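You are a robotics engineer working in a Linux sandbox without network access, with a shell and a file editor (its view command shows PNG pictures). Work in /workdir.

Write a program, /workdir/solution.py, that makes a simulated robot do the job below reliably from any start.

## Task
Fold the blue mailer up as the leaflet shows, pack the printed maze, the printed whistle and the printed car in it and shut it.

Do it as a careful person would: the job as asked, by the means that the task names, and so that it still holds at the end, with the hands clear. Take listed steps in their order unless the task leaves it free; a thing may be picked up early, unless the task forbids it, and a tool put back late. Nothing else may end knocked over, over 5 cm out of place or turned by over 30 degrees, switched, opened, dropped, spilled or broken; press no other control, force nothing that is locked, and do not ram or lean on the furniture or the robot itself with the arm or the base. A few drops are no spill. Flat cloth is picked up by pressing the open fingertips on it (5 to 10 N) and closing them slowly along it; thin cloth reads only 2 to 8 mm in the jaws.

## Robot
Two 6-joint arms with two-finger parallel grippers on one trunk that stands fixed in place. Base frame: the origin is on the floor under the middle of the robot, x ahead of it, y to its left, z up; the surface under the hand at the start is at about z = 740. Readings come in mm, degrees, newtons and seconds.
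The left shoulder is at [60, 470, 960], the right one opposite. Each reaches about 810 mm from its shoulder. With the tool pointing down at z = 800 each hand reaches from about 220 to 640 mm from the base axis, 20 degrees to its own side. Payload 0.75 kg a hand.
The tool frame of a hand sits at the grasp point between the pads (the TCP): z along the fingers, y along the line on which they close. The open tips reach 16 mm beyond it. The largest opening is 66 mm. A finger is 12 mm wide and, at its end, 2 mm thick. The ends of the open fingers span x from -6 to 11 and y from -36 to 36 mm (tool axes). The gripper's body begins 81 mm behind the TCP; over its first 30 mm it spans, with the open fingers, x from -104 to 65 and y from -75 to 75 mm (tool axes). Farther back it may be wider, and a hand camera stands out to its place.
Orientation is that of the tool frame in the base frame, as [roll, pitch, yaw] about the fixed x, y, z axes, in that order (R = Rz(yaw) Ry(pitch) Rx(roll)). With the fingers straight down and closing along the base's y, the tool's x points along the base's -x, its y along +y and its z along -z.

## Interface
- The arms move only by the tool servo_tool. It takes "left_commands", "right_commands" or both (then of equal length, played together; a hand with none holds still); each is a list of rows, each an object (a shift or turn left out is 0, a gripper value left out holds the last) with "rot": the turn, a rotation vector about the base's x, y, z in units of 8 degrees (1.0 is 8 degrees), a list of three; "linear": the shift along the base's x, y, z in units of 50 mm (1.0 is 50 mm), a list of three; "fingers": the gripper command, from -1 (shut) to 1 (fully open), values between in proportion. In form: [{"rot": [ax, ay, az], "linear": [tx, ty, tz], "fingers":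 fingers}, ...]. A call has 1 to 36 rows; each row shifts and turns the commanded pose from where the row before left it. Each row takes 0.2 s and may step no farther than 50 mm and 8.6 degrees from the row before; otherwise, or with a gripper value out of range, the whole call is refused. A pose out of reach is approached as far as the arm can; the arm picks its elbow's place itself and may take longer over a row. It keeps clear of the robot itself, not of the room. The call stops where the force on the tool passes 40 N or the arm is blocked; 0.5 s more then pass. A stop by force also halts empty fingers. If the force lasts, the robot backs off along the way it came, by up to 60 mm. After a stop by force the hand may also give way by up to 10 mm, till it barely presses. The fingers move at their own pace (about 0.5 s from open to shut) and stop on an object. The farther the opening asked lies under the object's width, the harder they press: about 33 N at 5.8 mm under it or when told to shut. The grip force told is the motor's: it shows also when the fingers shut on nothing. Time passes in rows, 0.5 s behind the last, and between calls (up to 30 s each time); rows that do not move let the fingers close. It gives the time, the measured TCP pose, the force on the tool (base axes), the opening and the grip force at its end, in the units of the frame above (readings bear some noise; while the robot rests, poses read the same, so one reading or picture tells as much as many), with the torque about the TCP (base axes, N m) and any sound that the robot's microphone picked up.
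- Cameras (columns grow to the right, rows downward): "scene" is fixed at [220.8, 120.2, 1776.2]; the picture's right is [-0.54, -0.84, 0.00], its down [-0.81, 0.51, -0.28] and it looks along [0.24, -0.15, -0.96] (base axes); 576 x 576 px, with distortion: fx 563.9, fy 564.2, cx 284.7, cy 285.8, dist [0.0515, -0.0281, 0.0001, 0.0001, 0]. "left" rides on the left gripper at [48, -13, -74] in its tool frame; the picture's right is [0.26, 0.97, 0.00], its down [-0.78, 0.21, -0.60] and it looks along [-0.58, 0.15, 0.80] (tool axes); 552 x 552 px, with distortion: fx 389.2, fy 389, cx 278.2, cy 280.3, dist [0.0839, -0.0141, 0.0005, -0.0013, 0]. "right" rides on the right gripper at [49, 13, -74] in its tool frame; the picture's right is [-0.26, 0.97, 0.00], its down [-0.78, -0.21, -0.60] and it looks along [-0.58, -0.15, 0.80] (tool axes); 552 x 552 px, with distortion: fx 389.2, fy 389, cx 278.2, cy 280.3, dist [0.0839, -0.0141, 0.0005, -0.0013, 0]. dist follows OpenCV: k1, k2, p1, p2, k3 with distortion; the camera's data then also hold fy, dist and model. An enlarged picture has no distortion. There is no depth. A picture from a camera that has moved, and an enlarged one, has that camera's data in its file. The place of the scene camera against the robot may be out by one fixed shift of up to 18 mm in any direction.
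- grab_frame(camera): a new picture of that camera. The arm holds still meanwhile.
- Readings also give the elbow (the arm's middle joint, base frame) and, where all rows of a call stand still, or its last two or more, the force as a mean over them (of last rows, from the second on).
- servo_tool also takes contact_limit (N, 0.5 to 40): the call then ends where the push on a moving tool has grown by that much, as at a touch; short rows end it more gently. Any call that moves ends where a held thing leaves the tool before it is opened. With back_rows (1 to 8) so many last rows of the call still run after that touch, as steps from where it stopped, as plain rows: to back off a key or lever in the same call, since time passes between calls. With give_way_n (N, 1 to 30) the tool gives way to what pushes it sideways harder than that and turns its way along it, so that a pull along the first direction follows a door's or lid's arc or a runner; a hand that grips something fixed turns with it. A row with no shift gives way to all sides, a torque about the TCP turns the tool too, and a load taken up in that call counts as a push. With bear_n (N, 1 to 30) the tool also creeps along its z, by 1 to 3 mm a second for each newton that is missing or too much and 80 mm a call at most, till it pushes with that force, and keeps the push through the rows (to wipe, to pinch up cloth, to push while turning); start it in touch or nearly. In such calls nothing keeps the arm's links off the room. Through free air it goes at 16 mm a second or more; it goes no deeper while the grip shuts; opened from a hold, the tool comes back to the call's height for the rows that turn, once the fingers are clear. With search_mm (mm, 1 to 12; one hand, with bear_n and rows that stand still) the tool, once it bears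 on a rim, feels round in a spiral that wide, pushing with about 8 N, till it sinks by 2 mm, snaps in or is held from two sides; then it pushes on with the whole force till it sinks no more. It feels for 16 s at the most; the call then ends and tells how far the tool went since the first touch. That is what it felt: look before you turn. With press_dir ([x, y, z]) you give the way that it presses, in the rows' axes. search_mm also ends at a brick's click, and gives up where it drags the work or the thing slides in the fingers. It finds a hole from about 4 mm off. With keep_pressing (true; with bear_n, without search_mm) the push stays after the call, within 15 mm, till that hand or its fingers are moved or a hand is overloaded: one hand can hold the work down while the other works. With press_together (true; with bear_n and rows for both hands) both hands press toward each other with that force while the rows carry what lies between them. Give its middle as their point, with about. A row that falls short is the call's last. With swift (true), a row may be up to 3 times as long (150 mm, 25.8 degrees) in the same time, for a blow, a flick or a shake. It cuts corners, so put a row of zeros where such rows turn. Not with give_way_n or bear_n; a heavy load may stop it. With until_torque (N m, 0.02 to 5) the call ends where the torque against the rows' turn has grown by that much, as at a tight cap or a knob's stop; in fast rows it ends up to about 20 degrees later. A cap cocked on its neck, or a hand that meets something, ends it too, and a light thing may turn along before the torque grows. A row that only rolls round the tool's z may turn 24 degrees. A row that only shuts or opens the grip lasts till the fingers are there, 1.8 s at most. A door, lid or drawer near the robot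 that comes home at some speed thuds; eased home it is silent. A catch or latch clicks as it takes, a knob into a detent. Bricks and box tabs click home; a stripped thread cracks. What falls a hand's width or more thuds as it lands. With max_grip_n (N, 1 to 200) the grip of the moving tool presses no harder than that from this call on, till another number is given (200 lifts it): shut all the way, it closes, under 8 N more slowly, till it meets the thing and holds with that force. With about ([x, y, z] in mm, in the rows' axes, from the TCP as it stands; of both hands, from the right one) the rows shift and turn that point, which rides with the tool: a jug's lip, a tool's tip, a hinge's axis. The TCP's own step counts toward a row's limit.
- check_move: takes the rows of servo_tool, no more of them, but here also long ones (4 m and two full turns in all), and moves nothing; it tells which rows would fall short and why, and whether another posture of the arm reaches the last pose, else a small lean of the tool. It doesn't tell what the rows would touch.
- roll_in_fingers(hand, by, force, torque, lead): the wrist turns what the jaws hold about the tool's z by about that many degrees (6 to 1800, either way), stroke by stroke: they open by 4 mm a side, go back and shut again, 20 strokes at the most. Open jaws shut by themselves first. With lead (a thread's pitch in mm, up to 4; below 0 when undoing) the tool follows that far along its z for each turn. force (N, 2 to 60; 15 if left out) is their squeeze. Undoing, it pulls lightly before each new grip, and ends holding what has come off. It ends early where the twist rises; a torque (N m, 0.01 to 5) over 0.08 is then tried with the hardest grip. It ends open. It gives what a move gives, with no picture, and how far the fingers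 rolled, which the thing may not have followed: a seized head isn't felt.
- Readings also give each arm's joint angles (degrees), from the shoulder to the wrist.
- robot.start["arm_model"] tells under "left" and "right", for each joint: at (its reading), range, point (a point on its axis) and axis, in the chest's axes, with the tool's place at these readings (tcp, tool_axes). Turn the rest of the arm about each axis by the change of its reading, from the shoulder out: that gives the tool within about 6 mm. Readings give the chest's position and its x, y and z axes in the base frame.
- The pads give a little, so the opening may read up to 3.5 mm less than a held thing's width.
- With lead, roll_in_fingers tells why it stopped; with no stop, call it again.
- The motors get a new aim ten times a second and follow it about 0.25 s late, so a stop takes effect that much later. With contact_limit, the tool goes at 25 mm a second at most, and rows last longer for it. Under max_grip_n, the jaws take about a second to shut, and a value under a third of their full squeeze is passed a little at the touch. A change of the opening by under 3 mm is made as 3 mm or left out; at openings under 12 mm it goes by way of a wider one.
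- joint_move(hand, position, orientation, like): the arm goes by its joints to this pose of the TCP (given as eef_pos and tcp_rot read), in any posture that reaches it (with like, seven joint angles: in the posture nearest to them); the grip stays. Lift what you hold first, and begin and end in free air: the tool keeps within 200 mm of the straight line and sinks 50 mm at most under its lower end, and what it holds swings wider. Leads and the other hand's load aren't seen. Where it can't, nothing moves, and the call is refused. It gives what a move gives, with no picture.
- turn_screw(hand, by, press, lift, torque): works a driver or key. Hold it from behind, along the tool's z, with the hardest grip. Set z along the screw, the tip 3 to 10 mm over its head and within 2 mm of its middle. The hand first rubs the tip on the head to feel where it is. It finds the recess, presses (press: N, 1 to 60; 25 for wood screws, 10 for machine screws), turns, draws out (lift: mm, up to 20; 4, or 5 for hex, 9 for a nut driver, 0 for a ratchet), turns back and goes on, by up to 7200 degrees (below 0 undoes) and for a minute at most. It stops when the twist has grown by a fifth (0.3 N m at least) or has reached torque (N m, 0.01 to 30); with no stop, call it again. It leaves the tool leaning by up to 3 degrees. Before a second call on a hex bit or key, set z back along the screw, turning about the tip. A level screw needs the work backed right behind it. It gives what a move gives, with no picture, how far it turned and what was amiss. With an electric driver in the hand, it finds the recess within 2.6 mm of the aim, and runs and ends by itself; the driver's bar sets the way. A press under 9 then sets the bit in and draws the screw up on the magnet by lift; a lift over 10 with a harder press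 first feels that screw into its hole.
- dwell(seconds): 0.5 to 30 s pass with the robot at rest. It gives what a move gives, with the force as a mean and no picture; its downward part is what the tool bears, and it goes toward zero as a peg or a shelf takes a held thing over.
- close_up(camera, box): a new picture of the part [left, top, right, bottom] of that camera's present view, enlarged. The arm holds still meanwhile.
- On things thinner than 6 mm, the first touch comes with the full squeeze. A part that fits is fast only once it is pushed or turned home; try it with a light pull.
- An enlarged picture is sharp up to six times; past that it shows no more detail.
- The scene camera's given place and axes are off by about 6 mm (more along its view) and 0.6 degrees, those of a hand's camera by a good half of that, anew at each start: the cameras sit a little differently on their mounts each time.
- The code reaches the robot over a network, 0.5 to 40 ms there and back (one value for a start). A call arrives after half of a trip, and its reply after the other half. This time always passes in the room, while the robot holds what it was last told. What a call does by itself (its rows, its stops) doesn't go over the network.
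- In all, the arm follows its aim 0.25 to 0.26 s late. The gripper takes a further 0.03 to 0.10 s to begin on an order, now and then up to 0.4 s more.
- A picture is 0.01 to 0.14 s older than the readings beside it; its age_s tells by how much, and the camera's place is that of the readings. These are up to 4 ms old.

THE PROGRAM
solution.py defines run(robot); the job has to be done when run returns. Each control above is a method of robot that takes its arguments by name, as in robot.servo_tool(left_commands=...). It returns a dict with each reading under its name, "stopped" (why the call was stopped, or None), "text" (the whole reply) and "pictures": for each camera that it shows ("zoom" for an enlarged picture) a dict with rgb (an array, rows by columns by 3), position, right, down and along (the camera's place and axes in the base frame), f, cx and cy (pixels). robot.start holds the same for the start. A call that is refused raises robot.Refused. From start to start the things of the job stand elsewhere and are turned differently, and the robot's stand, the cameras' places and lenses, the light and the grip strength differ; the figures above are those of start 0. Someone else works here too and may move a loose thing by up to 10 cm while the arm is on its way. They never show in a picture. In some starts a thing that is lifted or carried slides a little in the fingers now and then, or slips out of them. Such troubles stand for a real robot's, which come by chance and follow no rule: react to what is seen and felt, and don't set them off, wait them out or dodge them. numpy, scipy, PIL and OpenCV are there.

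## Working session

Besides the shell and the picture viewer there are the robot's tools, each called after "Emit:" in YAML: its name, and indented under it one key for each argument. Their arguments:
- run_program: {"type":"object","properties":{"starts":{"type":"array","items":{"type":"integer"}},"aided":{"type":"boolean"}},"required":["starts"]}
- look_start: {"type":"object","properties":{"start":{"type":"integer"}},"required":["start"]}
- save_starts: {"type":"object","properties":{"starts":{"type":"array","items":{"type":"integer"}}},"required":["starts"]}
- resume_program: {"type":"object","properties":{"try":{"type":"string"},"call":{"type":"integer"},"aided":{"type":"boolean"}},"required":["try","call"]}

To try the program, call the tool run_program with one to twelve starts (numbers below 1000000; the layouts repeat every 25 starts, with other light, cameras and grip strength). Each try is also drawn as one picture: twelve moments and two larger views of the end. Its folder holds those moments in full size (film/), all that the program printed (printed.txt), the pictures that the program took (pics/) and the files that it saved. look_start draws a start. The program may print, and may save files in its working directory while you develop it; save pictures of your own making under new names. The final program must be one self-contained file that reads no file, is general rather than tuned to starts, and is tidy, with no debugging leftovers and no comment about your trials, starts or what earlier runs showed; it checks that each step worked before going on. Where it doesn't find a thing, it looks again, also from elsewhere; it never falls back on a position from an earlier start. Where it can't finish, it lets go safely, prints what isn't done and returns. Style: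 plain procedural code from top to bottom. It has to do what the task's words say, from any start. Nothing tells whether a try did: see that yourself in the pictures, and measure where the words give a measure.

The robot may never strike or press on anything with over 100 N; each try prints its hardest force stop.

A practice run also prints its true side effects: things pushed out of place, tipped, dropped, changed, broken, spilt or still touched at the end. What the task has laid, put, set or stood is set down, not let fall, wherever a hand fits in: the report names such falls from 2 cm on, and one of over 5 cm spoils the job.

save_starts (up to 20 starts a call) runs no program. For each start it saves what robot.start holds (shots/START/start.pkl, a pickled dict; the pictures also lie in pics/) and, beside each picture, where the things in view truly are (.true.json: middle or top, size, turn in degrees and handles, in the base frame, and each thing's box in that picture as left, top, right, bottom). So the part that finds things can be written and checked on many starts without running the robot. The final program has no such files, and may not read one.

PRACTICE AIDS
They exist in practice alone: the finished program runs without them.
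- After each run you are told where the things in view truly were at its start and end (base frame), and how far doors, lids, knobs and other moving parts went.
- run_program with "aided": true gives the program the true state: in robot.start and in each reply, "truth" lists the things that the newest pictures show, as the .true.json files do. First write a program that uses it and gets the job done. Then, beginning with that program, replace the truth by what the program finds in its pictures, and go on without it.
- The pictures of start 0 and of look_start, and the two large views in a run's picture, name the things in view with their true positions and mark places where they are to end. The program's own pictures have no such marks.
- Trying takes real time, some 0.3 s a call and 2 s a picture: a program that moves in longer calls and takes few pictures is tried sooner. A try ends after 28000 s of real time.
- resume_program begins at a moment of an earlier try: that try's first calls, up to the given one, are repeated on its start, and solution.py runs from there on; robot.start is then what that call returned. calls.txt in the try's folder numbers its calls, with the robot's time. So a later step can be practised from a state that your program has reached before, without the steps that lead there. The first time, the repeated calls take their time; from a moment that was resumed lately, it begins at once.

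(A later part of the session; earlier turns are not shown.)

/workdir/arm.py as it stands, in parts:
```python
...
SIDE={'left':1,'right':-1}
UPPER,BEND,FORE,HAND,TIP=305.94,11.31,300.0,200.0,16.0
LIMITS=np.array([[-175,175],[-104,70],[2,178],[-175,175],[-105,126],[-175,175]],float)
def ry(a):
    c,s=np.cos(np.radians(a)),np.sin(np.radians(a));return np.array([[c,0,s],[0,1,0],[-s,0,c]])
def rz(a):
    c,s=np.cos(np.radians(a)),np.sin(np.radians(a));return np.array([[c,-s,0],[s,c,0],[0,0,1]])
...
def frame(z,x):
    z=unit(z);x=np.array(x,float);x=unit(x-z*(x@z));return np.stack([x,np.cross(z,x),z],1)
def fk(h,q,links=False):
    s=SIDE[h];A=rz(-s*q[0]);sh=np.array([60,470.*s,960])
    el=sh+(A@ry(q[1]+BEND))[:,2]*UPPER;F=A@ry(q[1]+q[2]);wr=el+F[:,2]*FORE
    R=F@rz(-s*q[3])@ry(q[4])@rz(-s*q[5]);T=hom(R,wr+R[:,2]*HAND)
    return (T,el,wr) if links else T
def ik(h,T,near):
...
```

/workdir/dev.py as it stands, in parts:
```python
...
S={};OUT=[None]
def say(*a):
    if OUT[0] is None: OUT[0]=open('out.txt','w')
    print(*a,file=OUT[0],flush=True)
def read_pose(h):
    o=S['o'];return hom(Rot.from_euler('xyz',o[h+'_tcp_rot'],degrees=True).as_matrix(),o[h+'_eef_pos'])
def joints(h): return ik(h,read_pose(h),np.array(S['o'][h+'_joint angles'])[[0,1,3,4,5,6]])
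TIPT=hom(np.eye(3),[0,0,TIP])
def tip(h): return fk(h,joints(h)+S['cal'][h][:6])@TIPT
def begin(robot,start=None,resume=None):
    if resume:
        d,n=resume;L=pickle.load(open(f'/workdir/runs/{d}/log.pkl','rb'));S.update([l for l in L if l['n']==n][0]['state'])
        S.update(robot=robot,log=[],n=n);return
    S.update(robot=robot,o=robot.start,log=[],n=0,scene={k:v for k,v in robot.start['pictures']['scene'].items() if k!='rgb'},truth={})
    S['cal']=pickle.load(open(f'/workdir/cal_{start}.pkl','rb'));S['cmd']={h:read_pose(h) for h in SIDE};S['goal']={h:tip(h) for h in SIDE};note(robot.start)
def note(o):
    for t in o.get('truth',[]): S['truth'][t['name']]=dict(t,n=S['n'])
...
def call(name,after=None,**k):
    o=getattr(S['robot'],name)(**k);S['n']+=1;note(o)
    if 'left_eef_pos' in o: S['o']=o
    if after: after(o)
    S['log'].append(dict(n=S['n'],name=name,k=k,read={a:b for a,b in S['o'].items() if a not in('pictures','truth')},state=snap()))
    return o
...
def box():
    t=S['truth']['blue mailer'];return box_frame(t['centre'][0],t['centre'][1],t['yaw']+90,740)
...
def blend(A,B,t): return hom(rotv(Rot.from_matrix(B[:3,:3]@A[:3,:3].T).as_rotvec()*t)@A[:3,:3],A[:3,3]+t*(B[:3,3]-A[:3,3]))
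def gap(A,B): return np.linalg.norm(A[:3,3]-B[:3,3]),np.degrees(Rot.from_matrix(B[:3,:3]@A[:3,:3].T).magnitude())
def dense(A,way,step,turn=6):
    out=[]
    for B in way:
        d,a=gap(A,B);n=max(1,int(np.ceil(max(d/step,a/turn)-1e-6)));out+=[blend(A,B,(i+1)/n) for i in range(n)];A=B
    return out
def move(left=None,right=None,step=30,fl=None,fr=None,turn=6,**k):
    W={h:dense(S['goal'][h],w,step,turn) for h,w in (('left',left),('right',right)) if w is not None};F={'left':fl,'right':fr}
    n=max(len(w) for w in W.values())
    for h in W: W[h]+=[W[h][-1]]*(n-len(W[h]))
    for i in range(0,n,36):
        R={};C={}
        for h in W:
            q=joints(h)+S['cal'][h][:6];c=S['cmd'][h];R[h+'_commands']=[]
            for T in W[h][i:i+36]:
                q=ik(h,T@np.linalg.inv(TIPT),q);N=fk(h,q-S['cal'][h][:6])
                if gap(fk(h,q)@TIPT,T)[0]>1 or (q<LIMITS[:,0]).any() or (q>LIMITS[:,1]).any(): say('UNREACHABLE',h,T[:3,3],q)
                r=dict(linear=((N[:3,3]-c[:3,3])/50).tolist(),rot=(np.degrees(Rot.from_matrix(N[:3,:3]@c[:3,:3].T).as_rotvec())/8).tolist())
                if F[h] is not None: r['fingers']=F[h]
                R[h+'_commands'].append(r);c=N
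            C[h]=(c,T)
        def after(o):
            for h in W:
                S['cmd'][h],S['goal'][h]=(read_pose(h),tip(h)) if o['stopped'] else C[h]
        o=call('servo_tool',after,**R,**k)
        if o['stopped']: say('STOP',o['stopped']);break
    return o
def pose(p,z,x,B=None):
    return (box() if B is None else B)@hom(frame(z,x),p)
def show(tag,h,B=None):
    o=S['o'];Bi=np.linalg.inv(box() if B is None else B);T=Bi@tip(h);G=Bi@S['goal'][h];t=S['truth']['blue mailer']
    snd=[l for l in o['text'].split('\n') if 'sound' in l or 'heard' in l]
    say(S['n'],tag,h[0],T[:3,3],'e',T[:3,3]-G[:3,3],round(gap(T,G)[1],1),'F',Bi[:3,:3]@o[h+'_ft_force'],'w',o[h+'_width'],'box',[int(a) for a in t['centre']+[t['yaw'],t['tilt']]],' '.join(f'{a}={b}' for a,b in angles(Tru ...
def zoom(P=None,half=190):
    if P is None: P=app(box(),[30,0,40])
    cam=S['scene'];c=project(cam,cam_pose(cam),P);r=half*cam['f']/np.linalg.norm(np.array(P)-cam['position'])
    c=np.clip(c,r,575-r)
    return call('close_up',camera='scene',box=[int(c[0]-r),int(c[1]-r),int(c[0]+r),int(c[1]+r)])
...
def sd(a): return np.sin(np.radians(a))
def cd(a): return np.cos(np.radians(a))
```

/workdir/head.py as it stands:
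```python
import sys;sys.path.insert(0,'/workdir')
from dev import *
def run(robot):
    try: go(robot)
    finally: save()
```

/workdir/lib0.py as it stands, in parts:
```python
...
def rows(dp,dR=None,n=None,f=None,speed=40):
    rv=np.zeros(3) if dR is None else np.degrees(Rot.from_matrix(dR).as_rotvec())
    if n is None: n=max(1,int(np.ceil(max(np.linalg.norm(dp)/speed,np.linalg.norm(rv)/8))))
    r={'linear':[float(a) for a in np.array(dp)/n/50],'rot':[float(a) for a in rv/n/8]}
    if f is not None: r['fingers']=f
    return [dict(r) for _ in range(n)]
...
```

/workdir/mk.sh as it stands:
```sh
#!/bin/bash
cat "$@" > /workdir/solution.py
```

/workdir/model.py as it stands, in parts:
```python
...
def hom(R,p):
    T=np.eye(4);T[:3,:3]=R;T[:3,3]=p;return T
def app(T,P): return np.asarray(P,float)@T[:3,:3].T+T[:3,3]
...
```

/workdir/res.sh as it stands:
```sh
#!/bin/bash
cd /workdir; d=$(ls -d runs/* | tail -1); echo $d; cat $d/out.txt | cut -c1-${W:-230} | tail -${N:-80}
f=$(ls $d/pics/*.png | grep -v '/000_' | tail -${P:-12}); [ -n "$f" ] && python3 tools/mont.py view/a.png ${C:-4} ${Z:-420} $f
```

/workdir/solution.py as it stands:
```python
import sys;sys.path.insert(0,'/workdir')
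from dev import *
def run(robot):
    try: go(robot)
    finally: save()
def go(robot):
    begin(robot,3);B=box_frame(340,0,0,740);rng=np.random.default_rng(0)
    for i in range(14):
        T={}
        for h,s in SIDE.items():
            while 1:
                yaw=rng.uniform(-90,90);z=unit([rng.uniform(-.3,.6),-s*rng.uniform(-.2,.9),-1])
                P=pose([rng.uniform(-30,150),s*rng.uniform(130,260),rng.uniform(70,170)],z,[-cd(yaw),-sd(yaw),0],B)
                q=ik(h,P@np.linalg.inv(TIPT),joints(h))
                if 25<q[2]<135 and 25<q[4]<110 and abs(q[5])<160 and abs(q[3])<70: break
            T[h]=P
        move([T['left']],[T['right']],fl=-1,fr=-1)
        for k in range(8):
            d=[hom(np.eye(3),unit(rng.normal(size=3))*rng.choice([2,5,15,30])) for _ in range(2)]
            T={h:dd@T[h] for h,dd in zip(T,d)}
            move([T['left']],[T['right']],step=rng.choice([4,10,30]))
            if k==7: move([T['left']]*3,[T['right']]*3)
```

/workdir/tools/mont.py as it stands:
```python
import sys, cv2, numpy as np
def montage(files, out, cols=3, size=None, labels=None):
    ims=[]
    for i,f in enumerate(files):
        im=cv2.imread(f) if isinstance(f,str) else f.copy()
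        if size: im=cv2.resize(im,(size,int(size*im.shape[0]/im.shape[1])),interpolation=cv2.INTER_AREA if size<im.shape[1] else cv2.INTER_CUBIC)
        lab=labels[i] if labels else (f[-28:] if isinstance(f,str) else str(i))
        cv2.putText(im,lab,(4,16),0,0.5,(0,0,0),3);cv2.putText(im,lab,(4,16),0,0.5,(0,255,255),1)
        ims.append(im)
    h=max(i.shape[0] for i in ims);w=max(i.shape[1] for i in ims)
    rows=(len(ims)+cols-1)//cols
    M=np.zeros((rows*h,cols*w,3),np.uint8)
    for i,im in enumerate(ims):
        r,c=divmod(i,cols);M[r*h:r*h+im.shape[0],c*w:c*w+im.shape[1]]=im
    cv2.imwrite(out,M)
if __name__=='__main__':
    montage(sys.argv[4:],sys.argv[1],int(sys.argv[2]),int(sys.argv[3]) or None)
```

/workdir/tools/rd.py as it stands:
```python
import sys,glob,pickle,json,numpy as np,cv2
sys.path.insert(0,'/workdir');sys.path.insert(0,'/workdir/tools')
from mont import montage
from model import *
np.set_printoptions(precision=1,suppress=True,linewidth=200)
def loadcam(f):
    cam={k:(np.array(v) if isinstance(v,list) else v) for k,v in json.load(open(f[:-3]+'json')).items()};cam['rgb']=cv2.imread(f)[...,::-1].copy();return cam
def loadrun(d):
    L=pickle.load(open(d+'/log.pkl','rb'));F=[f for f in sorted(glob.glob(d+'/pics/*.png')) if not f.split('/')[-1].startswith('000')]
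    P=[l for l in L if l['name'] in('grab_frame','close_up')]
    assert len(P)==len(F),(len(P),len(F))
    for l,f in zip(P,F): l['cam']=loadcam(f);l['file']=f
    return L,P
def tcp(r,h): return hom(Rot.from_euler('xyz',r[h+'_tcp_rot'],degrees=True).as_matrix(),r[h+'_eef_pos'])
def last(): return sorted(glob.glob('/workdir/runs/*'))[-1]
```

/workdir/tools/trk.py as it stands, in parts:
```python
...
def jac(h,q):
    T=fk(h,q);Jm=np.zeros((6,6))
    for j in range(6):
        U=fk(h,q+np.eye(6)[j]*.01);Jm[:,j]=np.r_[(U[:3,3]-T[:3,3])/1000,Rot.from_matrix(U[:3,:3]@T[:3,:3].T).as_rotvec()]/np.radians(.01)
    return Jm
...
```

```bash
cd /workdir
cat >> arm.py <<'E'
def jacobian(h,q,along=TIP):
    s=SIDE[h];T,el,wr=fk(h,q,True);A=rz(-s*q[0]);F=A@ry(q[1]+q[2]);sh=np.array([60,470.*s,960])
    axes=np.array([[0,0,-s],A[:,1],A[:,1],-s*F[:,2],(F@rz(-s*q[3]))[:,1],-s*T[:3,2]])
    return np.cross(axes,T[:3,3]+along*T[:3,2]-np.array([sh,sh,el,wr,wr,wr]))/1000,axes
def gravity(h,q):
    T,el,wr=fk(h,q,True);J,axes=jacobian(h,q,-90);sh=np.array([60,470.*SIDE[h],960])
    g=J[:,2].copy();g[1]+=np.cross(axes[1],el+wr/2+sh/2-2*sh)[2]/1000;g[2]+=np.cross(axes[2],(wr-el)/2)[2]/1000
    return 8.83*g
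PLAY=np.array([.17,1.13,.55,.2,.3,.2]);SAG=np.array([0,.18,.08,.55,0,0]);KP=np.array([1.0,1.46,1.73,.4,.6,.3])
E
python3 - <<'E'
s=open('/workdir/dev.py').read()
a=s.index('def move(');b=s.index('def pose(')
s=s[:a]+'''def sync(h,T):
    q=ik(h,T@np.linalg.inv(TIPT),joints(h))-S['cal'][h][:6];N=fk(h,q)
    def after(o):
        S['cmd'][h]=N;S['goal'][h]=tip(h);S['dir'][h]=np.zeros(6);S['q'][h]=joints(h)+S['cal'][h][:6];S['push'][h]=np.zeros(3)
    return call('joint_move',after,hand=h,position=N[:3,3].tolist(),orientation=Rot.from_matrix(N[:3,:3]).as_euler('xyz',degrees=True).tolist(),like=np.insert(q,2,0).tolist())
def move(left=None,right=None,step=25,fl=None,fr=None,turn=5,pl=None,pr=None,learn=False,**k):
    W={h:dense(S['goal'][h],w,step,turn) for h,w in (('left',left),('right',right)) if w is not None};F={'left':fl,'right':fr};PU={'left':pl,'right':pr}
    n=max(len(w) for w in W.values())
    for h in W: W[h]+=[W[h][-1]]*(n-len(W[h]))
    for i in range(0,n,36):
        R={};C={}
        for h in W:
            q0=S['q'][h];c=S['cmd'][h];R[h+'_commands']=[];d=S['dir'][h].copy()
            for m,T in enumerate(W[h][i:i+36]):
                q=ik(h,T@np.linalg.inv(TIPT),q0)
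                if gap(fk(h,q)@TIPT,T)[0]>1 or (q<LIMITS[:,0]).any() or (q>LIMITS[:,1]).any(): say('UNREACHABLE',h,T[:3,3],q)
                d=np.clip(d+(q-q0)/0.08,-1,1);q0=q
                f=np.zeros(3) if PU[h] is None else np.array(PU[h](T) if callable(PU[h]) else PU[h],float)
                N=fk(h,q-S['cal'][h][:6]+PLAY*d+SAG*gravity(h,q)+S['bias'][h]+jacobian(h,q)[0]@f/KP)
                dd,aa=gap(c,N)
                if dd>49 or aa>8.4: N=blend(c,N,min(49/(dd+1e-9),8.4/(aa+1e-9)))
                r=dict(linear=((N[:3,3]-c[:3,3])/50).tolist(),rot=(np.degrees(Rot.from_matrix(N[:3,:3]@c[:3,:3].T).as_rotvec())/8).tolist())
                if F[h] is not None: r['fingers']=F[h]
                R[h+'_commands'].append(r);c=N
            C[h]=(c,T,d,q0,f)
        def after(o):
            for h in W:
                S['cmd'][h],S['goal'][h],S['dir'][h],S['q'][h],S['push'][h]=C[h]
                if o['stopped']: S['cmd'][h],S['goal'][h],S['q'][h]=read_pose(h),tip(h),joints(h)+S['cal'][h][:6]
                elif learn: S['bias'][h]=S['bias'][h]+0.7*(S['q'][h]-joints(h)-S['cal'][h][:6])
        o=call('servo_tool',after,**R,**k)
        if o['stopped']: say('STOP',o['stopped']);break
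    return o
def home(fl=-1,fr=-1):
    for h,s in SIDE.items(): sync(h,hom(frame([0,0,-1],[-1,0,0]),[350,250*s,950]))
    move([S['goal']['left']],[S['goal']['right']],fl=fl,fr=fr)
'''+s[b:]
s=s.replace("note(robot.start)","note(robot.start)\n    for k in ('dir','q','push','bias'): S[k]={h:np.zeros(6) for h in SIDE}")
open('/workdir/dev.py','w').write(s)
E
cat > exp/e4.py <<'E'
def go(robot):
    begin(robot,3);B=box();home()
    zl=[0,-sd(25),-cd(25)];zr=[0,sd(35),-cd(35)];x=[-1,0,0]
    move([pose([0,40,80],zl,x)],[pose([0,-245,60],zr,x)],fl=-1,fr=-1);show('hover','left');show('hover','right')
    for z in (20,10,5):
        move([pose([0,40,z+3],zl,x)],[pose([0,-245,max(z,-3)],zr,x)],step=8,learn=True);show('down','left');show('down','right')
    move([pose([0,40,3],zl,x)],[pose([0,-245,0],zr,x)],step=3);show('touch','left');show('touch','right')
    move([pose([0,40,3],zl,x)],[pose([0,-245,0],zr,x)],pl=[0,0,-5],pr=[0,0,-2]);show('touch','left');show('touch','right')
    move([pose([0,40,3],zl,x)],pl=[0,0,-10]);show('touch','left')
    zoom(app(B,[0,-190,0]),120)
    for v in (-235,-231,-228):
        move(right=[pose([0,v,0],zr,x,B)],step=3,pr=[0,0,-1]);show('in','right')
    for a in (0,3,6,10,15,20,30,40,50):
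        move(right=[pose([0,-164.9-64*cd(a),64*sd(a)],zr,x,B)],step=3,pr=B[:3,:3]@[0,3*cd(a),-3*sd(a)+.5]);show('arc%d'%a,'right')
        if a in (10,30,50): zoom(app(B,[0,-190,0]),120)
    move(right=[pose([0,-260,40],zr,x,B)],step=10);show('off','right');show('held','left')
    zoom(app(B,[0,-190,0]),120);show('off','right')
E
./mk.sh head.py exp/e4.py
```

```text
(no output)
```

Emit:
run_program:
  starts: [3]
  aided: true

```text
start 3: the program ran to its end; ended at 28 s after 28 calls; force stops 1, the hardest at 41 N; side effects: order box is still touched; picture: runs/009_start3/film.png
truly, at the start (base frame, mm): blue mailer middle [325.0, -43.0, 741.0], turned -85.0 degrees; printed maze middle [397.0, 268.0, 748.0], turned -177.0 degrees; blue mailer inside top [329.0, -43.0, 743.0], turned -85.0 degrees; printed whistle middle [603.0, 107.0, 748.0], turned -79.0 degrees; printed car middle [510.0, 215.0, 749.0], turned -163.0 degrees; blue mailer back wall middle [417.0, -36.0, 741.0], turned to -0.0 degrees (shut 90.0, open 0.0); blue mailer right outer wall middle [336.0, -169.0, 741.0], turned to -0.0 degrees (shut 90.0, open 0.0); blue mailer front wall middle [234.0, -51.0, 741.0], turned to 0.0 degrees (shut 90.0, open 0.0); blue mailer right back ear middle [425.0, -152.0, 741.0], turned to 0.0 degrees (shut 90.0, open 0.0); blue mailer left outer wall middle [315.0, 82.0, 741.0], turned to -0.0 degrees (shut 90.0, open 0.0); blue mailer right wall top middle [339.0, -205.0, 741.0], turned to 0.0 degrees (shut 90.0, open 0.0); blue mailer left back ear middle [406.0, 80.0, 741.0], turned to 0.0 degrees (shut 90.0, open 0.0); blue mailer right front ear middle [245.0, -167.0, 741.0], turned to -0.0 degrees (shut 90.0, open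 0.0); blue mailer lid middle [506.0, -29.0, 741.0], turned to -0.0 degrees (shut 90.0, open 0.0); blue mailer left front ear middle [226.0, 65.0, 741.0], turned to -0.0 degrees (shut 90.0, open 0.0); blue mailer right lid wing middle [515.0, -134.0, 741.0], turned to 0.0 degrees (shut 90.0, open 0.0)
truly, at the end (base frame, mm): blue mailer middle [325.0, -35.0, 741.0], turned -87.0 degrees; printed maze middle [397.0, 268.0, 748.0], turned -177.0 degrees; blue mailer inside top [329.0, -35.0, 743.0], turned -87.0 degrees; printed whistle middle [603.0, 107.0, 748.0], turned -79.0 degrees; printed car middle [510.0, 215.0, 749.0], turned -163.0 degrees; blue mailer right inner wall middle [336.0, -232.0, 743.0], turned to 1.1 degrees (shut 90.0, open 0.0); blue mailer left outer wall middle [317.0, 90.0, 742.0], turned to 0.0 degrees (shut 90.0, open 0.0); blue mailer back wall middle [416.0, -30.0, 741.0], turned to -0.0 degrees (shut 90.0, open 0.0); blue mailer front wall middle [234.0, -41.0, 742.0], turned to 0.1 degrees (shut 90.0, open 0.0); blue mailer left back ear middle [408.0, 86.0, 742.0], turned to 0.0 degrees (shut 90.0, open 0.0); blue mailer left front ear middle [228.0, 75.0, 742.0], turned to 0.0 degrees (shut 90.0, open 0.0); blue mailer right wall top middle [334.0, -197.0, 742.0], turned to 1.0 degrees (shut 90.0, open 0.0); blue mailer left wall top middle [315.0, 126.0, 742.0], turned to -0.0 degrees (shut 90.0, open 0.0); blue mailer right outer wall middle [332.0, -161.0, 742.0], turned to 0.1 degrees (shut 90.0, open 0.0); blue mailer left inner wall middle [313.0, 161.0, 742.0], turned to -0.0 degrees (shut 90.0, open 0.0); blue mailer right back ear middle [422.0, -146.0, 742.0], turned to 0.0 degrees (shut 90.0, open 0.0)
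truly, parts that move: blue mailer back wall turns from 90 (shut) to 0 (open) degrees: -0 at the start, -0 to -0 on the way, -0 at the end; blue mailer right outer wall turns from 90 (shut) to 0 (open) degrees: -0 at the start, -0 to 2.9 on the way, 0.1 at the end; blue mailer front wall turns from 90 (shut) to 0 (open) degrees: 0 at the start, 0 to 0.1 on the way, 0.1 at the end; blue mailer right back ear turns from 90 (shut) to 0 (open) degrees: 0 at the start, 0 to 0 on the way, 0 at the end; blue mailer left outer wall turns from 90 (shut) to 0 (open) degrees: -0 at the start, -0 to 0.3 on the way, 0 at the end; blue mailer right wall top turns from 90 (shut) to 0 (open) degrees: 0 at the start, 0 to 2 on the way, 1 at the end; blue mailer left back ear turns from 90 (shut) to 0 (open) degrees: 0 at the start, 0 to 0 on the way, 0 at the end; blue mailer right front ear turns from 90 (shut) to 0 (open) degrees: -0 at the start, -0 to -0 on the way, -0 at the end
```

```bash
cd /workdir; C=5 Z=360 ./res.sh
```

```text
runs/009_start3
4 hover l [ 1.4 39.7 82.8] e [ 1.4 -0.3  2.8] 0.3 F [-4.1  7.6  1. ] w 0.0 box [325, -43, 741, -85, 0] 
4 hover r [  -0.5 -245.7   58.4] e [-0.5 -0.7 -1.6] 0.4 F [3.4 1.4 3.8] w 0.0 box [325, -43, 741, -85, 0] 
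5 down l [-2.2 41.1 22.8] e [-2.2  1.1 -0.2] 0.3 F [ 1.3 -0.8  3.2] w 0.0 box [325, -43, 741, -85, 0] 
5 down r [   1.7 -246.4   18.8] e [ 1.7 -1.4 -1.2] 0.1 F [-5.7  1.1  3.6] w 0.0 box [325, -43, 741, -85, 0] 
6 down l [-2.8 42.  10.2] e [-2.8  2.  -2.8] 0.5 F [-3.5  6.   3.8] w 0.0 box [325, -43, 741, -85, 0] 
6 down r [   1.5 -246.4   11.4] e [ 1.5 -1.4  1.4] 0.4 F [-4.4 -0.5  4.4] w 0.0 box [325, -43, 741, -85, 0] 
7 down l [ 0.3 38.3  9.1] e [ 0.3 -1.7  1.1] 0.2 F [-3.5  7.5  3.4] w 0.0 box [325, -43, 741, -85, 0] 
7 down r [   0.8 -246.6    5.8] e [ 0.8 -1.6  0.8] 0.6 F [-2.9 -2.   3.7] w 0.0 box [325, -43, 741, -85, 0] 
8 touch l [ 2.4 35.6  6.7] e [ 2.4 -4.4  3.7] 1.0 F [-1.9  2.3  3.4] w 0.0 box [325, -43, 741, -85, 0] 
8 touch r [   0.8 -245.6    1.1] e [ 0.8 -0.6  1.1] 0.5 F [-6.2 -4.5 11.6] w 0.0 box [325, -43, 741, -85, 0] 
9 touch l [ 1.6 37.5  1. ] e [ 1.6 -2.5 -2. ] 0.3 F [-1.6  0.9 11.9] w 0.0 box [325, -43, 741, -85, 0] 
9 touch r [   1.  -245.5    0.9] e [ 1.  -0.5  0.9] 0.5 F [-7.2 -4.5 21.7] w 0.0 box [325, -43, 741, -85, 0] 
10 touch l [ 1.6 37.8  0.7] e [ 1.6 -2.2 -2.3] 0.2 F [-2.2 -1.4 22.6] w 0.0 box [325, -43, 741, -85, 0] 
STOP stopped in row 4 (right hand): the force on the tool passed its limit at 41 N (the readings are from after the stop); the commanded pose is now the measured one
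12 in r [   2.7 -242.6    3.5] e [0. 0. 0.] 0.0 F [-0.6  0.6  0.7] w 0.0 box [325, -43, 741, -85, 0] 
13 in r [   2.3 -234.7    2. ] e [ 2.3 -4.7  2. ] 0.9 F [ -9.1 -15.1  20. ] w 0.2 box [325, -44, 741, -85, 0] 
14 in r [   2.8 -233.9    2.1] e [ 2.7 -6.8  2.1] 0.9 F [ -8.8 -19.3  22.9] w 0.2 box [325, -44, 741, -85, 0] 
15 arc0 r [   3.8 -228.8    2.6] e [1.  2.  2.6] 0.8 F [-4.1 -3.9  2.7] w 0.0 box [326, -41, 741, -86, 0] 
16 arc3 r [   2.3 -228.3    7.5] e [-1.3  5.4  4.2] 1.0 F [ 3.9 -2.2 -6.5] w 0.0 box [325, -38, 742, -86, 0] outerR=1
17 arc6 r [   1.8 -228.1   11.2] e [-1.8  6.4  4.5] 1.2 F [ 6.8 -1.2 -7.1] w 0.0 box [325, -37, 741, -86, 0] outerR=2 topR=1 innerR=1
18 arc10 r [   0.9 -228.1   13.9] e [-2.6  6.8  2.7] 1.2 F [ 6.7 -1.5 -6.9] w 0.0 box [325, -36, 741, -86, 0] outerR=2 topR=2 innerR=1
20 arc15 r [   1.1 -226.4   18.7] e [-6.4  8.2  2.1] 1.2 F [ 4.6  1.  -6.1] w 0.0 box [325, -35, 741, -87, 0] topR=1 innerR=1
21 arc20 r [   1.7 -225.1   24.3] e [-5.7  7.8  2.4] 1.5 F [ 4.   1.2 -7.4] w 0.0 box [325, -35, 741, -87, 0] topR=1 innerR=1
22 arc30 r [   1.  -221.7   33.5] e [-6.2  6.4  1.5] 1.2 F [-0.2 -0.8 -5.6] w 0.0 box [325, -35, 741, -87, 0] topR=1 innerR=1
24 arc40 r [   3.8 -215.2   42.8] e [-3.2  6.5  1.7] 1.4 F [-1.3 -1.2 -6.1] w 0.0 box [325, -35, 741, -87, 0] topR=1 innerR=1
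25 arc50 r [   3.2 -208.3   49.3] e [-3.5  5.6  0.3] 1.3 F [-1.  -0.8 -5.6] w 0.0 box [325, -35, 741, -87, 0] topR=1 innerR=1
27 off r [   7.4 -265.3   40.3] e [-1.2  2.6  0.3] 0.6 F [1.6 0.7 2.5] w 0.0 box [325, -35, 741, -87, 0] topR=1 innerR=1
27 held l [ 0.3 30.   1.6] e [ 2.1 -2.  -1.4] 0.5 F [ 0.6 -0.2  1.2] w 0.0 box [325, -35, 741, -87, 0] topR=1 innerR=1
28 off r [   7.4 -265.3   40.3] e [-1.2  2.6  0.3] 0.6 F [1.6 0.7 2.5] w 0.0 box [325, -35, 741, -87, 0] topR=1 innerR=1
```

View /workdir/view/a.png

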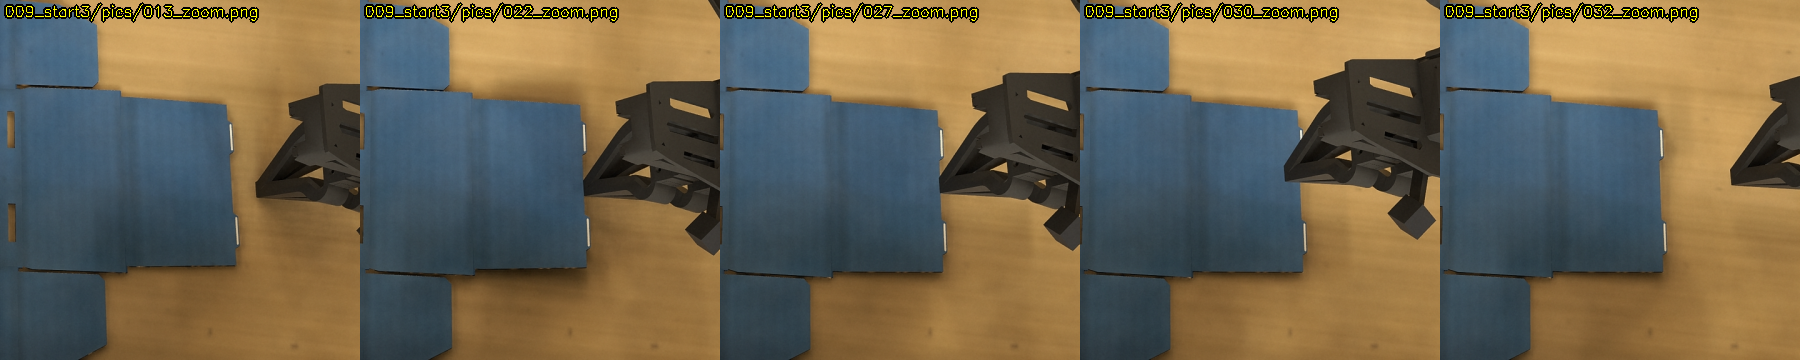

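```bash
cd /workdir; cat > exp/e6.py <<'E'
def go(robot):
    begin(robot,3);home();I=hom(np.eye(3),[0,0,740]);h='right'
    for p,z in (([330,-340,0],[0,0,-1]),([330,-340,0],[0,.7,-1]),([480,-330,0],[.8,0,-1]),([480,-330,0],[-.4,.4,-1])):
        x=[-1,0,0];P=lambda a:pose(np.array(p)+[0,0,a],z,x,I)
        move(right=[P(60)]);move(right=[P(10)],step=10);show('hover',h,I)
        for a in (6,3,0,-2,-4,-6):
            move(right=[P(a)],step=3);show('down%d'%a,h,I)
        q=joints(h);c0=S['cmd'][h];qc=ik(h,c0,q)
        for j in range(5):
            for d in (.5,-.5,0):
                N=fk(h,qc+np.eye(6)[j]*d*(1 if j<3 else 2));c=S['cmd'][h]
                r=dict(linear=((N[:3,3]-c[:3,3])/50).tolist(),rot=(np.degrees(Rot.from_matrix(N[:3,:3]@c[:3,:3].T).as_rotvec())/8).tolist())
                S['cmd'][h]=N;o=call('servo_tool',right_commands=[r,{},{},{}])
                if o['stopped']: say('stop');return
        move(right=[P(60)],step=10)
E
./mk.sh head.py exp/e6.py
cat > tools/trk5.py <<'E'
from trk import *
np.set_printoptions(precision=2)
d=sys.argv[1];L=pickle.load(open(d+'/log.pkl','rb'));h='right';rows=[]
for l in L[3:]:
    r=l['read'];q=ik(h,tcp(r,h),np.array(r[h+'_joint angles'])[[0,1,3,4,5,6]]);qc=ik(h,l['state']['cmd'][h],q)
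    W=np.r_[r.get(h+'_mean force',r[h+'_ft_force']),r[h+'_moment']];rows.append((l,q,qc-q,W,jac(h,q).T@W))
X=[r for r in rows if len(r[0]['k'].get('right_commands',[]))==4 and r[0]['k']['right_commands'][1]=={}]
for r in X[:15]: print(r[2],r[3],r[4])
for g in range(0,len(X),15):
    e=np.array([r[2] for r in X[g:g+15]]);t=np.array([r[4] for r in X[g:g+15]]);e-=e.mean(0);t-=t.mean(0)
    print(X[g][1],'\n',np.linalg.lstsq(e[:,:5],t[:,:5],rcond=None)[0].T)
E
```

```text
(no output)
```

Emit:
run_program:
  starts: [3]
  aided: true

```text
start 3: the program ran to its end; ended at 17 s after 15 calls; force stops 1, the hardest at 46 N; side effects: none; picture: runs/010_start3/film.png
truly, at the start (base frame, mm): blue mailer middle [325.0, -43.0, 741.0], turned -85.0 degrees; printed maze middle [397.0, 268.0, 748.0], turned -177.0 degrees; blue mailer inside top [329.0, -43.0, 743.0], turned -85.0 degrees; printed whistle middle [603.0, 107.0, 748.0], turned -79.0 degrees; printed car middle [510.0, 215.0, 749.0], turned -163.0 degrees; blue mailer back wall middle [417.0, -36.0, 741.0], turned to -0.0 degrees (shut 90.0, open 0.0); blue mailer right outer wall middle [336.0, -169.0, 741.0], turned to -0.0 degrees (shut 90.0, open 0.0); blue mailer front wall middle [234.0, -51.0, 741.0], turned to 0.0 degrees (shut 90.0, open 0.0); blue mailer right back ear middle [425.0, -152.0, 741.0], turned to 0.0 degrees (shut 90.0, open 0.0); blue mailer left outer wall middle [315.0, 82.0, 741.0], turned to -0.0 degrees (shut 90.0, open 0.0); blue mailer right wall top middle [339.0, -205.0, 741.0], turned to 0.0 degrees (shut 90.0, open 0.0); blue mailer left back ear middle [406.0, 80.0, 741.0], turned to 0.0 degrees (shut 90.0, open 0.0); blue mailer right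 front ear middle [245.0, -167.0, 741.0], turned to -0.0 degrees (shut 90.0, open 0.0); blue mailer lid middle [506.0, -29.0, 741.0], turned to -0.0 degrees (shut 90.0, open 0.0); blue mailer left front ear middle [226.0, 65.0, 741.0], turned to -0.0 degrees (shut 90.0, open 0.0); blue mailer right lid wing middle [515.0, -134.0, 741.0], turned to 0.0 degrees (shut 90.0, open 0.0)
truly, at the end (base frame, mm): blue mailer middle [325.0, -43.0, 741.0], turned -85.0 degrees; printed maze middle [397.0, 268.0, 748.0], turned -177.0 degrees; blue mailer inside top [329.0, -43.0, 743.0], turned -85.0 degrees; printed whistle middle [603.0, 107.0, 748.0], turned -79.0 degrees; printed car middle [510.0, 215.0, 749.0], turned -163.0 degrees; blue mailer right inner wall middle [341.0, -240.0, 741.0], turned to 0.0 degrees (shut 90.0, open 0.0); blue mailer right wall top middle [339.0, -205.0, 741.0], turned to 0.0 degrees (shut 90.0, open 0.0); blue mailer right outer wall middle [336.0, -169.0, 741.0], turned to -0.0 degrees (shut 90.0, open 0.0); blue mailer right front ear middle [245.0, -167.0, 741.0], turned to -0.0 degrees (shut 90.0, open 0.0); blue mailer right back ear middle [425.0, -152.0, 741.0], turned to 0.0 degrees (shut 90.0, open 0.0); transfer tape middle [285.0, 230.0, 750.0], turned -99.0 degrees; blue mailer left inner wall middle [309.0, 153.0, 741.0], turned to 0.0 degrees (shut 90.0, open 0.0); blue mailer left wall top middle [312.0, 118.0, 741.0], turned to 0.0 degrees (shut 90.0, open 0.0); blue mailer right lid wing middle [515.0, -134.0, 741.0], turned to 0.0 degrees (shut 90.0, open 0.0); blue mailer left outer wall middle [315.0, 82.0, 741.0], turned to -0.0 degrees (shut 90.0, open 0.0); blue mailer left back ear middle [406.0, 80.0, 741.0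], turned to 0.0 degrees (shut 90.0, open 0.0)
truly, parts that move: blue mailer back wall turns from 90 (shut) to 0 (open) degrees: -0 at the start, -0 to -0 on the way, -0 at the end; blue mailer right outer wall turns from 90 (shut) to 0 (open) degrees: -0 at the start, -0 to -0 on the way, -0 at the end; blue mailer front wall turns from 90 (shut) to 0 (open) degrees: 0 at the start, 0 to 0 on the way, 0 at the end; blue mailer right back ear turns from 90 (shut) to 0 (open) degrees: 0 at the start, 0 to 0 on the way, 0 at the end; blue mailer left outer wall turns from 90 (shut) to 0 (open) degrees: -0 at the start, -0 to -0 on the way, -0 at the end; blue mailer right wall top turns from 90 (shut) to 0 (open) degrees: 0 at the start, 0 to 0 on the way, 0 at the end; blue mailer left back ear turns from 90 (shut) to 0 (open) degrees: 0 at the start, 0 to 0 on the way, 0 at the end; blue mailer right front ear turns from 90 (shut) to 0 (open) degrees: -0 at the start, -0 to -0 on the way, -0 at the end
```

```bash
cd /workdir; W=90 ./res.sh; python3 tools/trk5.py $(ls -d runs/* | tail -1)
```

```text
runs/010_start3
5 hover r [ 329.5 -340.8    9.6] e [-0.5 -0.8 -0.4] 0.4 F [3.3 2.2 3.7] w 0.0 box [325, -4
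6 down6 r [ 329.2 -340.8    5.6] e [-0.8 -0.8 -0.4] 0.4 F [3.1 1.3 4.4] w 0.0 box [325, -4
7 down3 r [ 329.  -340.9    2.5] e [-1.  -0.9 -0.5] 0.4 F [2.2 1.8 4.4] w 0.0 box [325, -4
8 down0 r [ 329.  -340.8    0.1] e [-1.  -0.8  0.1] 0.4 F [2.9 1.7 6.4] w 0.0 box [325, -4
9 down-2 r [ 329.  -340.9   -0.2] e [-1.  -0.9  1.8] 0.4 F [-2.7 -0.1 15.4] w 0.0 box [325
10 down-4 r [ 329.1 -340.9   -0.2] e [-0.9 -0.9  3.8] 0.4 F [-4.6 -1.6 20.9] w 0.0 box [32
11 down-6 r [ 329.4 -341.    -0.5] e [-0.6 -1.   5.5] 0.2 F [-7.5 -3.9 37.5] w 0.0 box [32
stop
[ 0.54  1.29  0.04 -0.16 -1.46  0.35] [-8.44 -6.7  37.24 -0.12  0.25 -0.01] [-0.72 -8.66 -0.07 -0.19  2.25  0.01]
[-0.42  1.3   0.02 -0.16 -1.46  0.38] [-8.49 -0.32 33.34 -0.16  0.4   0.08] [ 1.09 -7.88 -0.6   0.26  1.92 -0.07]
[ 0.12  1.31 -0.01 -0.36 -1.4   0.61] [-6.49 -2.04 34.98 -0.16  0.47  0.03] [ 0.32 -8.53 -1.28  0.12  1.74 -0.02]
[-0.11  1.91 -0.09 -0.17 -1.23  0.51] [-7.65 -4.75 40.69 -0.01  0.26  0.06] [ -0.22 -10.05  -1.34  -0.06   1.87  -0.05]
[ 25.05  19.51 133.19   2.27  26.44  25.72] 
 [[-1.88 -1.2  -0.01 -1.3  -0.07]
 [-0.85 -2.62  0.55  0.41 -1.07]
 [ 0.51 -0.71  0.81  4.11 -1.4 ]
 [-0.47 -0.32 -0.03 -0.52  0.03]
 [ 0.32 -0.    0.26  1.57 -0.44]]
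```

```bash
cd /workdir; sed -i 's/KP=np.array(.*/KP=np.array([1.9,4.2,4.0,.6,1.3,.3])/' arm.py
cat > exp/e4.py <<'E'
def go(robot):
    begin(robot,3);B=box();home()
    zl=[0,-sd(25),-cd(25)];zr=[0,sd(35),-cd(35)];x=[-1,0,0]
    move([pose([0,40,80],zl,x)],[pose([0,-236,60],zr,x)],fl=-1,fr=-1);show('hover','left');show('hover','right')
    move([pose([0,40,12],zl,x)],[pose([0,-236,10],zr,x)],step=12)
    move([pose([0,40,2],zl,x)],[pose([0,-236,1.5],zr,x)],step=3);show('touch','left');show('touch','right')
    move([pose([0,40,2],zl,x)],pl=[0,0,-12]);show('touch','left')
    for v in (-232,-229):
        move(right=[pose([0,v,1.5],zr,x,B)],step=3);show('in','right')
    for a in (0,3,6,10,15,20,30,40,50):
        move(right=[pose([0,-93.2-135*cd(a/2),1.5+135*sd(a/2)],zr,x,B)],step=3,pr=B[:3,:3]@[0,5*cd(a/2),-5*sd(a/2)]);show('arc%d'%a,'right')
        if a in (10,30,50): zoom(app(B,[0,-190,0]),120)
    move(right=[pose([0,-260,50],zr,x,B)],step=10);show('off','right');show('held','left')
    zoom(app(B,[0,-190,0]),120);show('off','right')
E
./mk.sh head.py exp/e4.py
```

```text
(no output)
```

Emit:
run_program:
  starts: [3]
  aided: true

```text
start 3: the program ran to its end; ended at 23 s after 23 calls; force stops 0; side effects: order box is still touched; picture: runs/011_start3/film.png
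truly, at the start (base frame, mm): blue mailer middle [325.0, -43.0, 741.0], turned -85.0 degrees; printed maze middle [397.0, 268.0, 748.0], turned -177.0 degrees; blue mailer inside top [329.0, -43.0, 743.0], turned -85.0 degrees; printed whistle middle [603.0, 107.0, 748.0], turned -79.0 degrees; printed car middle [510.0, 215.0, 749.0], turned -163.0 degrees; blue mailer back wall middle [417.0, -36.0, 741.0], turned to -0.0 degrees (shut 90.0, open 0.0); blue mailer right outer wall middle [336.0, -169.0, 741.0], turned to -0.0 degrees (shut 90.0, open 0.0); blue mailer front wall middle [234.0, -51.0, 741.0], turned to 0.0 degrees (shut 90.0, open 0.0); blue mailer right back ear middle [425.0, -152.0, 741.0], turned to 0.0 degrees (shut 90.0, open 0.0); blue mailer left outer wall middle [315.0, 82.0, 741.0], turned to -0.0 degrees (shut 90.0, open 0.0); blue mailer right wall top middle [339.0, -205.0, 741.0], turned to 0.0 degrees (shut 90.0, open 0.0); blue mailer left back ear middle [406.0, 80.0, 741.0], turned to 0.0 degrees (shut 90.0, open 0.0); blue mailer right front ear middle [245.0, -167.0, 741.0], turned to -0.0 degrees (shut 90.0, open 0.0); blue mailer lid middle [506.0, -29.0, 741.0], turned to -0.0 degrees (shut 90.0, open 0.0); blue mailer left front ear middle [226.0, 65.0, 741.0], turned to -0.0 degrees (shut 90.0, open 0.0); blue mailer right lid wing middle [515.0, -134.0, 741.0], turned to 0.0 degrees (shut 90.0, open 0.0)
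truly, at the end (base frame, mm): blue mailer middle [325.0, -43.0, 741.0], turned -85.0 degrees; printed maze middle [397.0, 268.0, 748.0], turned -177.0 degrees; blue mailer inside top [329.0, -43.0, 743.0], turned -85.0 degrees; printed whistle middle [603.0, 107.0, 748.0], turned -79.0 degrees; printed car middle [510.0, 215.0, 749.0], turned -163.0 degrees; blue mailer left outer wall middle [315.0, 82.0, 742.0], turned to 0.0 degrees (shut 90.0, open 0.0); blue mailer right inner wall middle [342.0, -240.0, 743.0], turned to 0.6 degrees (shut 90.0, open 0.0); blue mailer front wall middle [235.0, -51.0, 742.0], turned to 0.1 degrees (shut 90.0, open 0.0); blue mailer back wall middle [417.0, -35.0, 741.0], turned to 0.0 degrees (shut 90.0, open 0.0); blue mailer left front ear middle [226.0, 65.0, 742.0], turned to 0.0 degrees (shut 90.0, open 0.0); blue mailer left back ear middle [406.0, 80.0, 741.0], turned to 0.0 degrees (shut 90.0, open 0.0); blue mailer left wall top middle [312.0, 118.0, 742.0], turned to -0.0 degrees (shut 90.0, open 0.0); blue mailer right wall top middle [339.0, -204.0, 742.0], turned to 0.7 degrees (shut 90.0, open 0.0); blue mailer left inner wall middle [309.0, 153.0, 742.0], turned to -0.0 degrees (shut 90.0, open 0.0); blue mailer right outer wall middle [336.0, -169.0, 742.0], turned to 0.2 degrees (shut 90.0, open 0.0); blue mailer right front ear middle [245.0, -166.0, 742.0], turned to 0.0 degrees (shut 90.0, open 0.0)
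truly, parts that move: blue mailer back wall turns from 90 (shut) to 0 (open) degrees: -0 at the start, -0 to -0 on the way, 0 at the end; blue mailer right outer wall turns from 90 (shut) to 0 (open) degrees: -0 at the start, -0 to 1.3 on the way, 0.2 at the end; blue mailer front wall turns from 90 (shut) to 0 (open) degrees: 0 at the start, 0 to 0.1 on the way, 0.1 at the end; blue mailer right back ear turns from 90 (shut) to 0 (open) degrees: 0 at the start, 0 to 0 on the way, 0 at the end; blue mailer left outer wall turns from 90 (shut) to 0 (open) degrees: -0 at the start, -0 to -0 on the way, 0 at the end; blue mailer right wall top turns from 90 (shut) to 0 (open) degrees: 0 at the start, 0 to 0.8 on the way, 0.7 at the end; blue mailer left back ear turns from 90 (shut) to 0 (open) degrees: 0 at the start, 0 to 0 on the way, 0 at the end; blue mailer right front ear turns from 90 (shut) to 0 (open) degrees: -0 at the start, -0 to -0 on the way, 0 at the end
```

```bash
cd /workdir; C=5 Z=360 ./res.sh
```

```text
runs/011_start3
4 hover l [ 1.3 39.6 82.8] e [ 1.3 -0.4  2.8] 0.3 F [-4.1  7.6  1. ] w 0.0 box [325, -43, 741, -85, 0] 
4 hover r [  -0.4 -236.9   57.9] e [-0.4 -0.9 -2.1] 0.4 F [2.9 1.5 3.8] w 0.0 box [325, -43, 741, -85, 0] 
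6 touch l [-0.1 38.   5. ] e [-0.1 -2.   3. ] 0.5 F [-2.4  5.2  4. ] w 0.0 box [325, -43, 741, -85, 0] 
6 touch r [   1.4 -237.8    1.5] e [ 1.4 -1.8  0. ] 0.1 F [-6.2 -0.7  4.9] w 0.0 box [325, -43, 741, -85, 0] 
7 touch l [-0.7 39.1  1.2] e [-0.7 -0.9 -0.8] 0.3 F [-2.4  4.8 13.2] w 0.0 box [325, -43, 741, -85, 0] 
8 in r [   2.3 -236.5    1.3] e [ 2.3 -4.5 -0.2] 0.7 F [-4.9 -3.   1.3] w 0.0 box [325, -43, 741, -85, 0] 
9 in r [   2.5 -233.5    1.4] e [ 2.5 -4.5 -0.1] 0.6 F [-8.6 -9.8 13.3] w 0.0 box [325, -43, 741, -85, 0] 
10 arc0 r [   1.6 -228.8    1.3] e [ 1.6 -0.6 -0.2] 0.4 F [-3.8 -9.4  6.1] w 0.0 box [325, -43, 741, -85, 0] 
11 arc3 r [   1.7 -228.5    5. ] e [ 1.7 -0.4 -0. ] 0.3 F [ 4.8 -7.4 -8.9] w 0.0 box [325, -43, 741, -85, 0] outerR=1
12 arc6 r [  -2.3 -222.4    9.9] e [-2.3  5.6  1.3] 0.6 F [ 5.9  0.8 -7.1] w 0.0 box [325, -43, 741, -85, 0] 
13 arc10 r [  -2.5 -222.5   14.4] e [-2.5  5.2  1.1] 0.6 F [ 6.7  1.5 -8. ] w 0.0 box [325, -43, 741, -85, 0] 
15 arc15 r [  -2.3 -221.8   19.9] e [-2.3  5.3  0.8] 0.6 F [ 7.   0.4 -7.2] w 0.0 box [325, -43, 741, -85, 0] 
16 arc20 r [  -3.2 -221.    26.3] e [-3.2  5.1  1.4] 0.5 F [ 6.8  0.6 -7.5] w 0.0 box [325, -43, 741, -85, 0] 
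17 arc30 r [  -4.1 -218.5   36.8] e [-4.1  5.1  0.4] 0.5 F [ 4.8  0.5 -7.2] w 0.0 box [325, -43, 741, -85, 0] 
19 arc40 r [  -4.3 -214.4   48.9] e [-4.3  5.7  1.2] 0.7 F [-1.9  1.1 -6.1] w 0.0 box [325, -43, 741, -85, 0] 
20 arc50 r [  -1.5 -211.4   59.7] e [-1.5  4.1  1.1] 0.6 F [-2.5  0.  -6.6] w 0.0 box [325, -43, 741, -85, 0] 
22 off r [  -1.8 -259.2   48.7] e [-1.8  0.8 -1.3] 0.3 F [2.  0.2 3.4] w 0.0 box [325, -43, 741, -85, 0] 
22 held l [-0.5 39.2  1. ] e [-0.5 -0.8 -1. ] 0.3 F [-1.7  4.8 15.3] w 0.0 box [325, -43, 741, -85, 0] 
23 off r [  -1.8 -259.2   48.7] e [-1.8  0.8 -1.3] 0.3 F [2.  0.2 3.4] w 0.0 box [325, -43, 741, -85, 0] 
```

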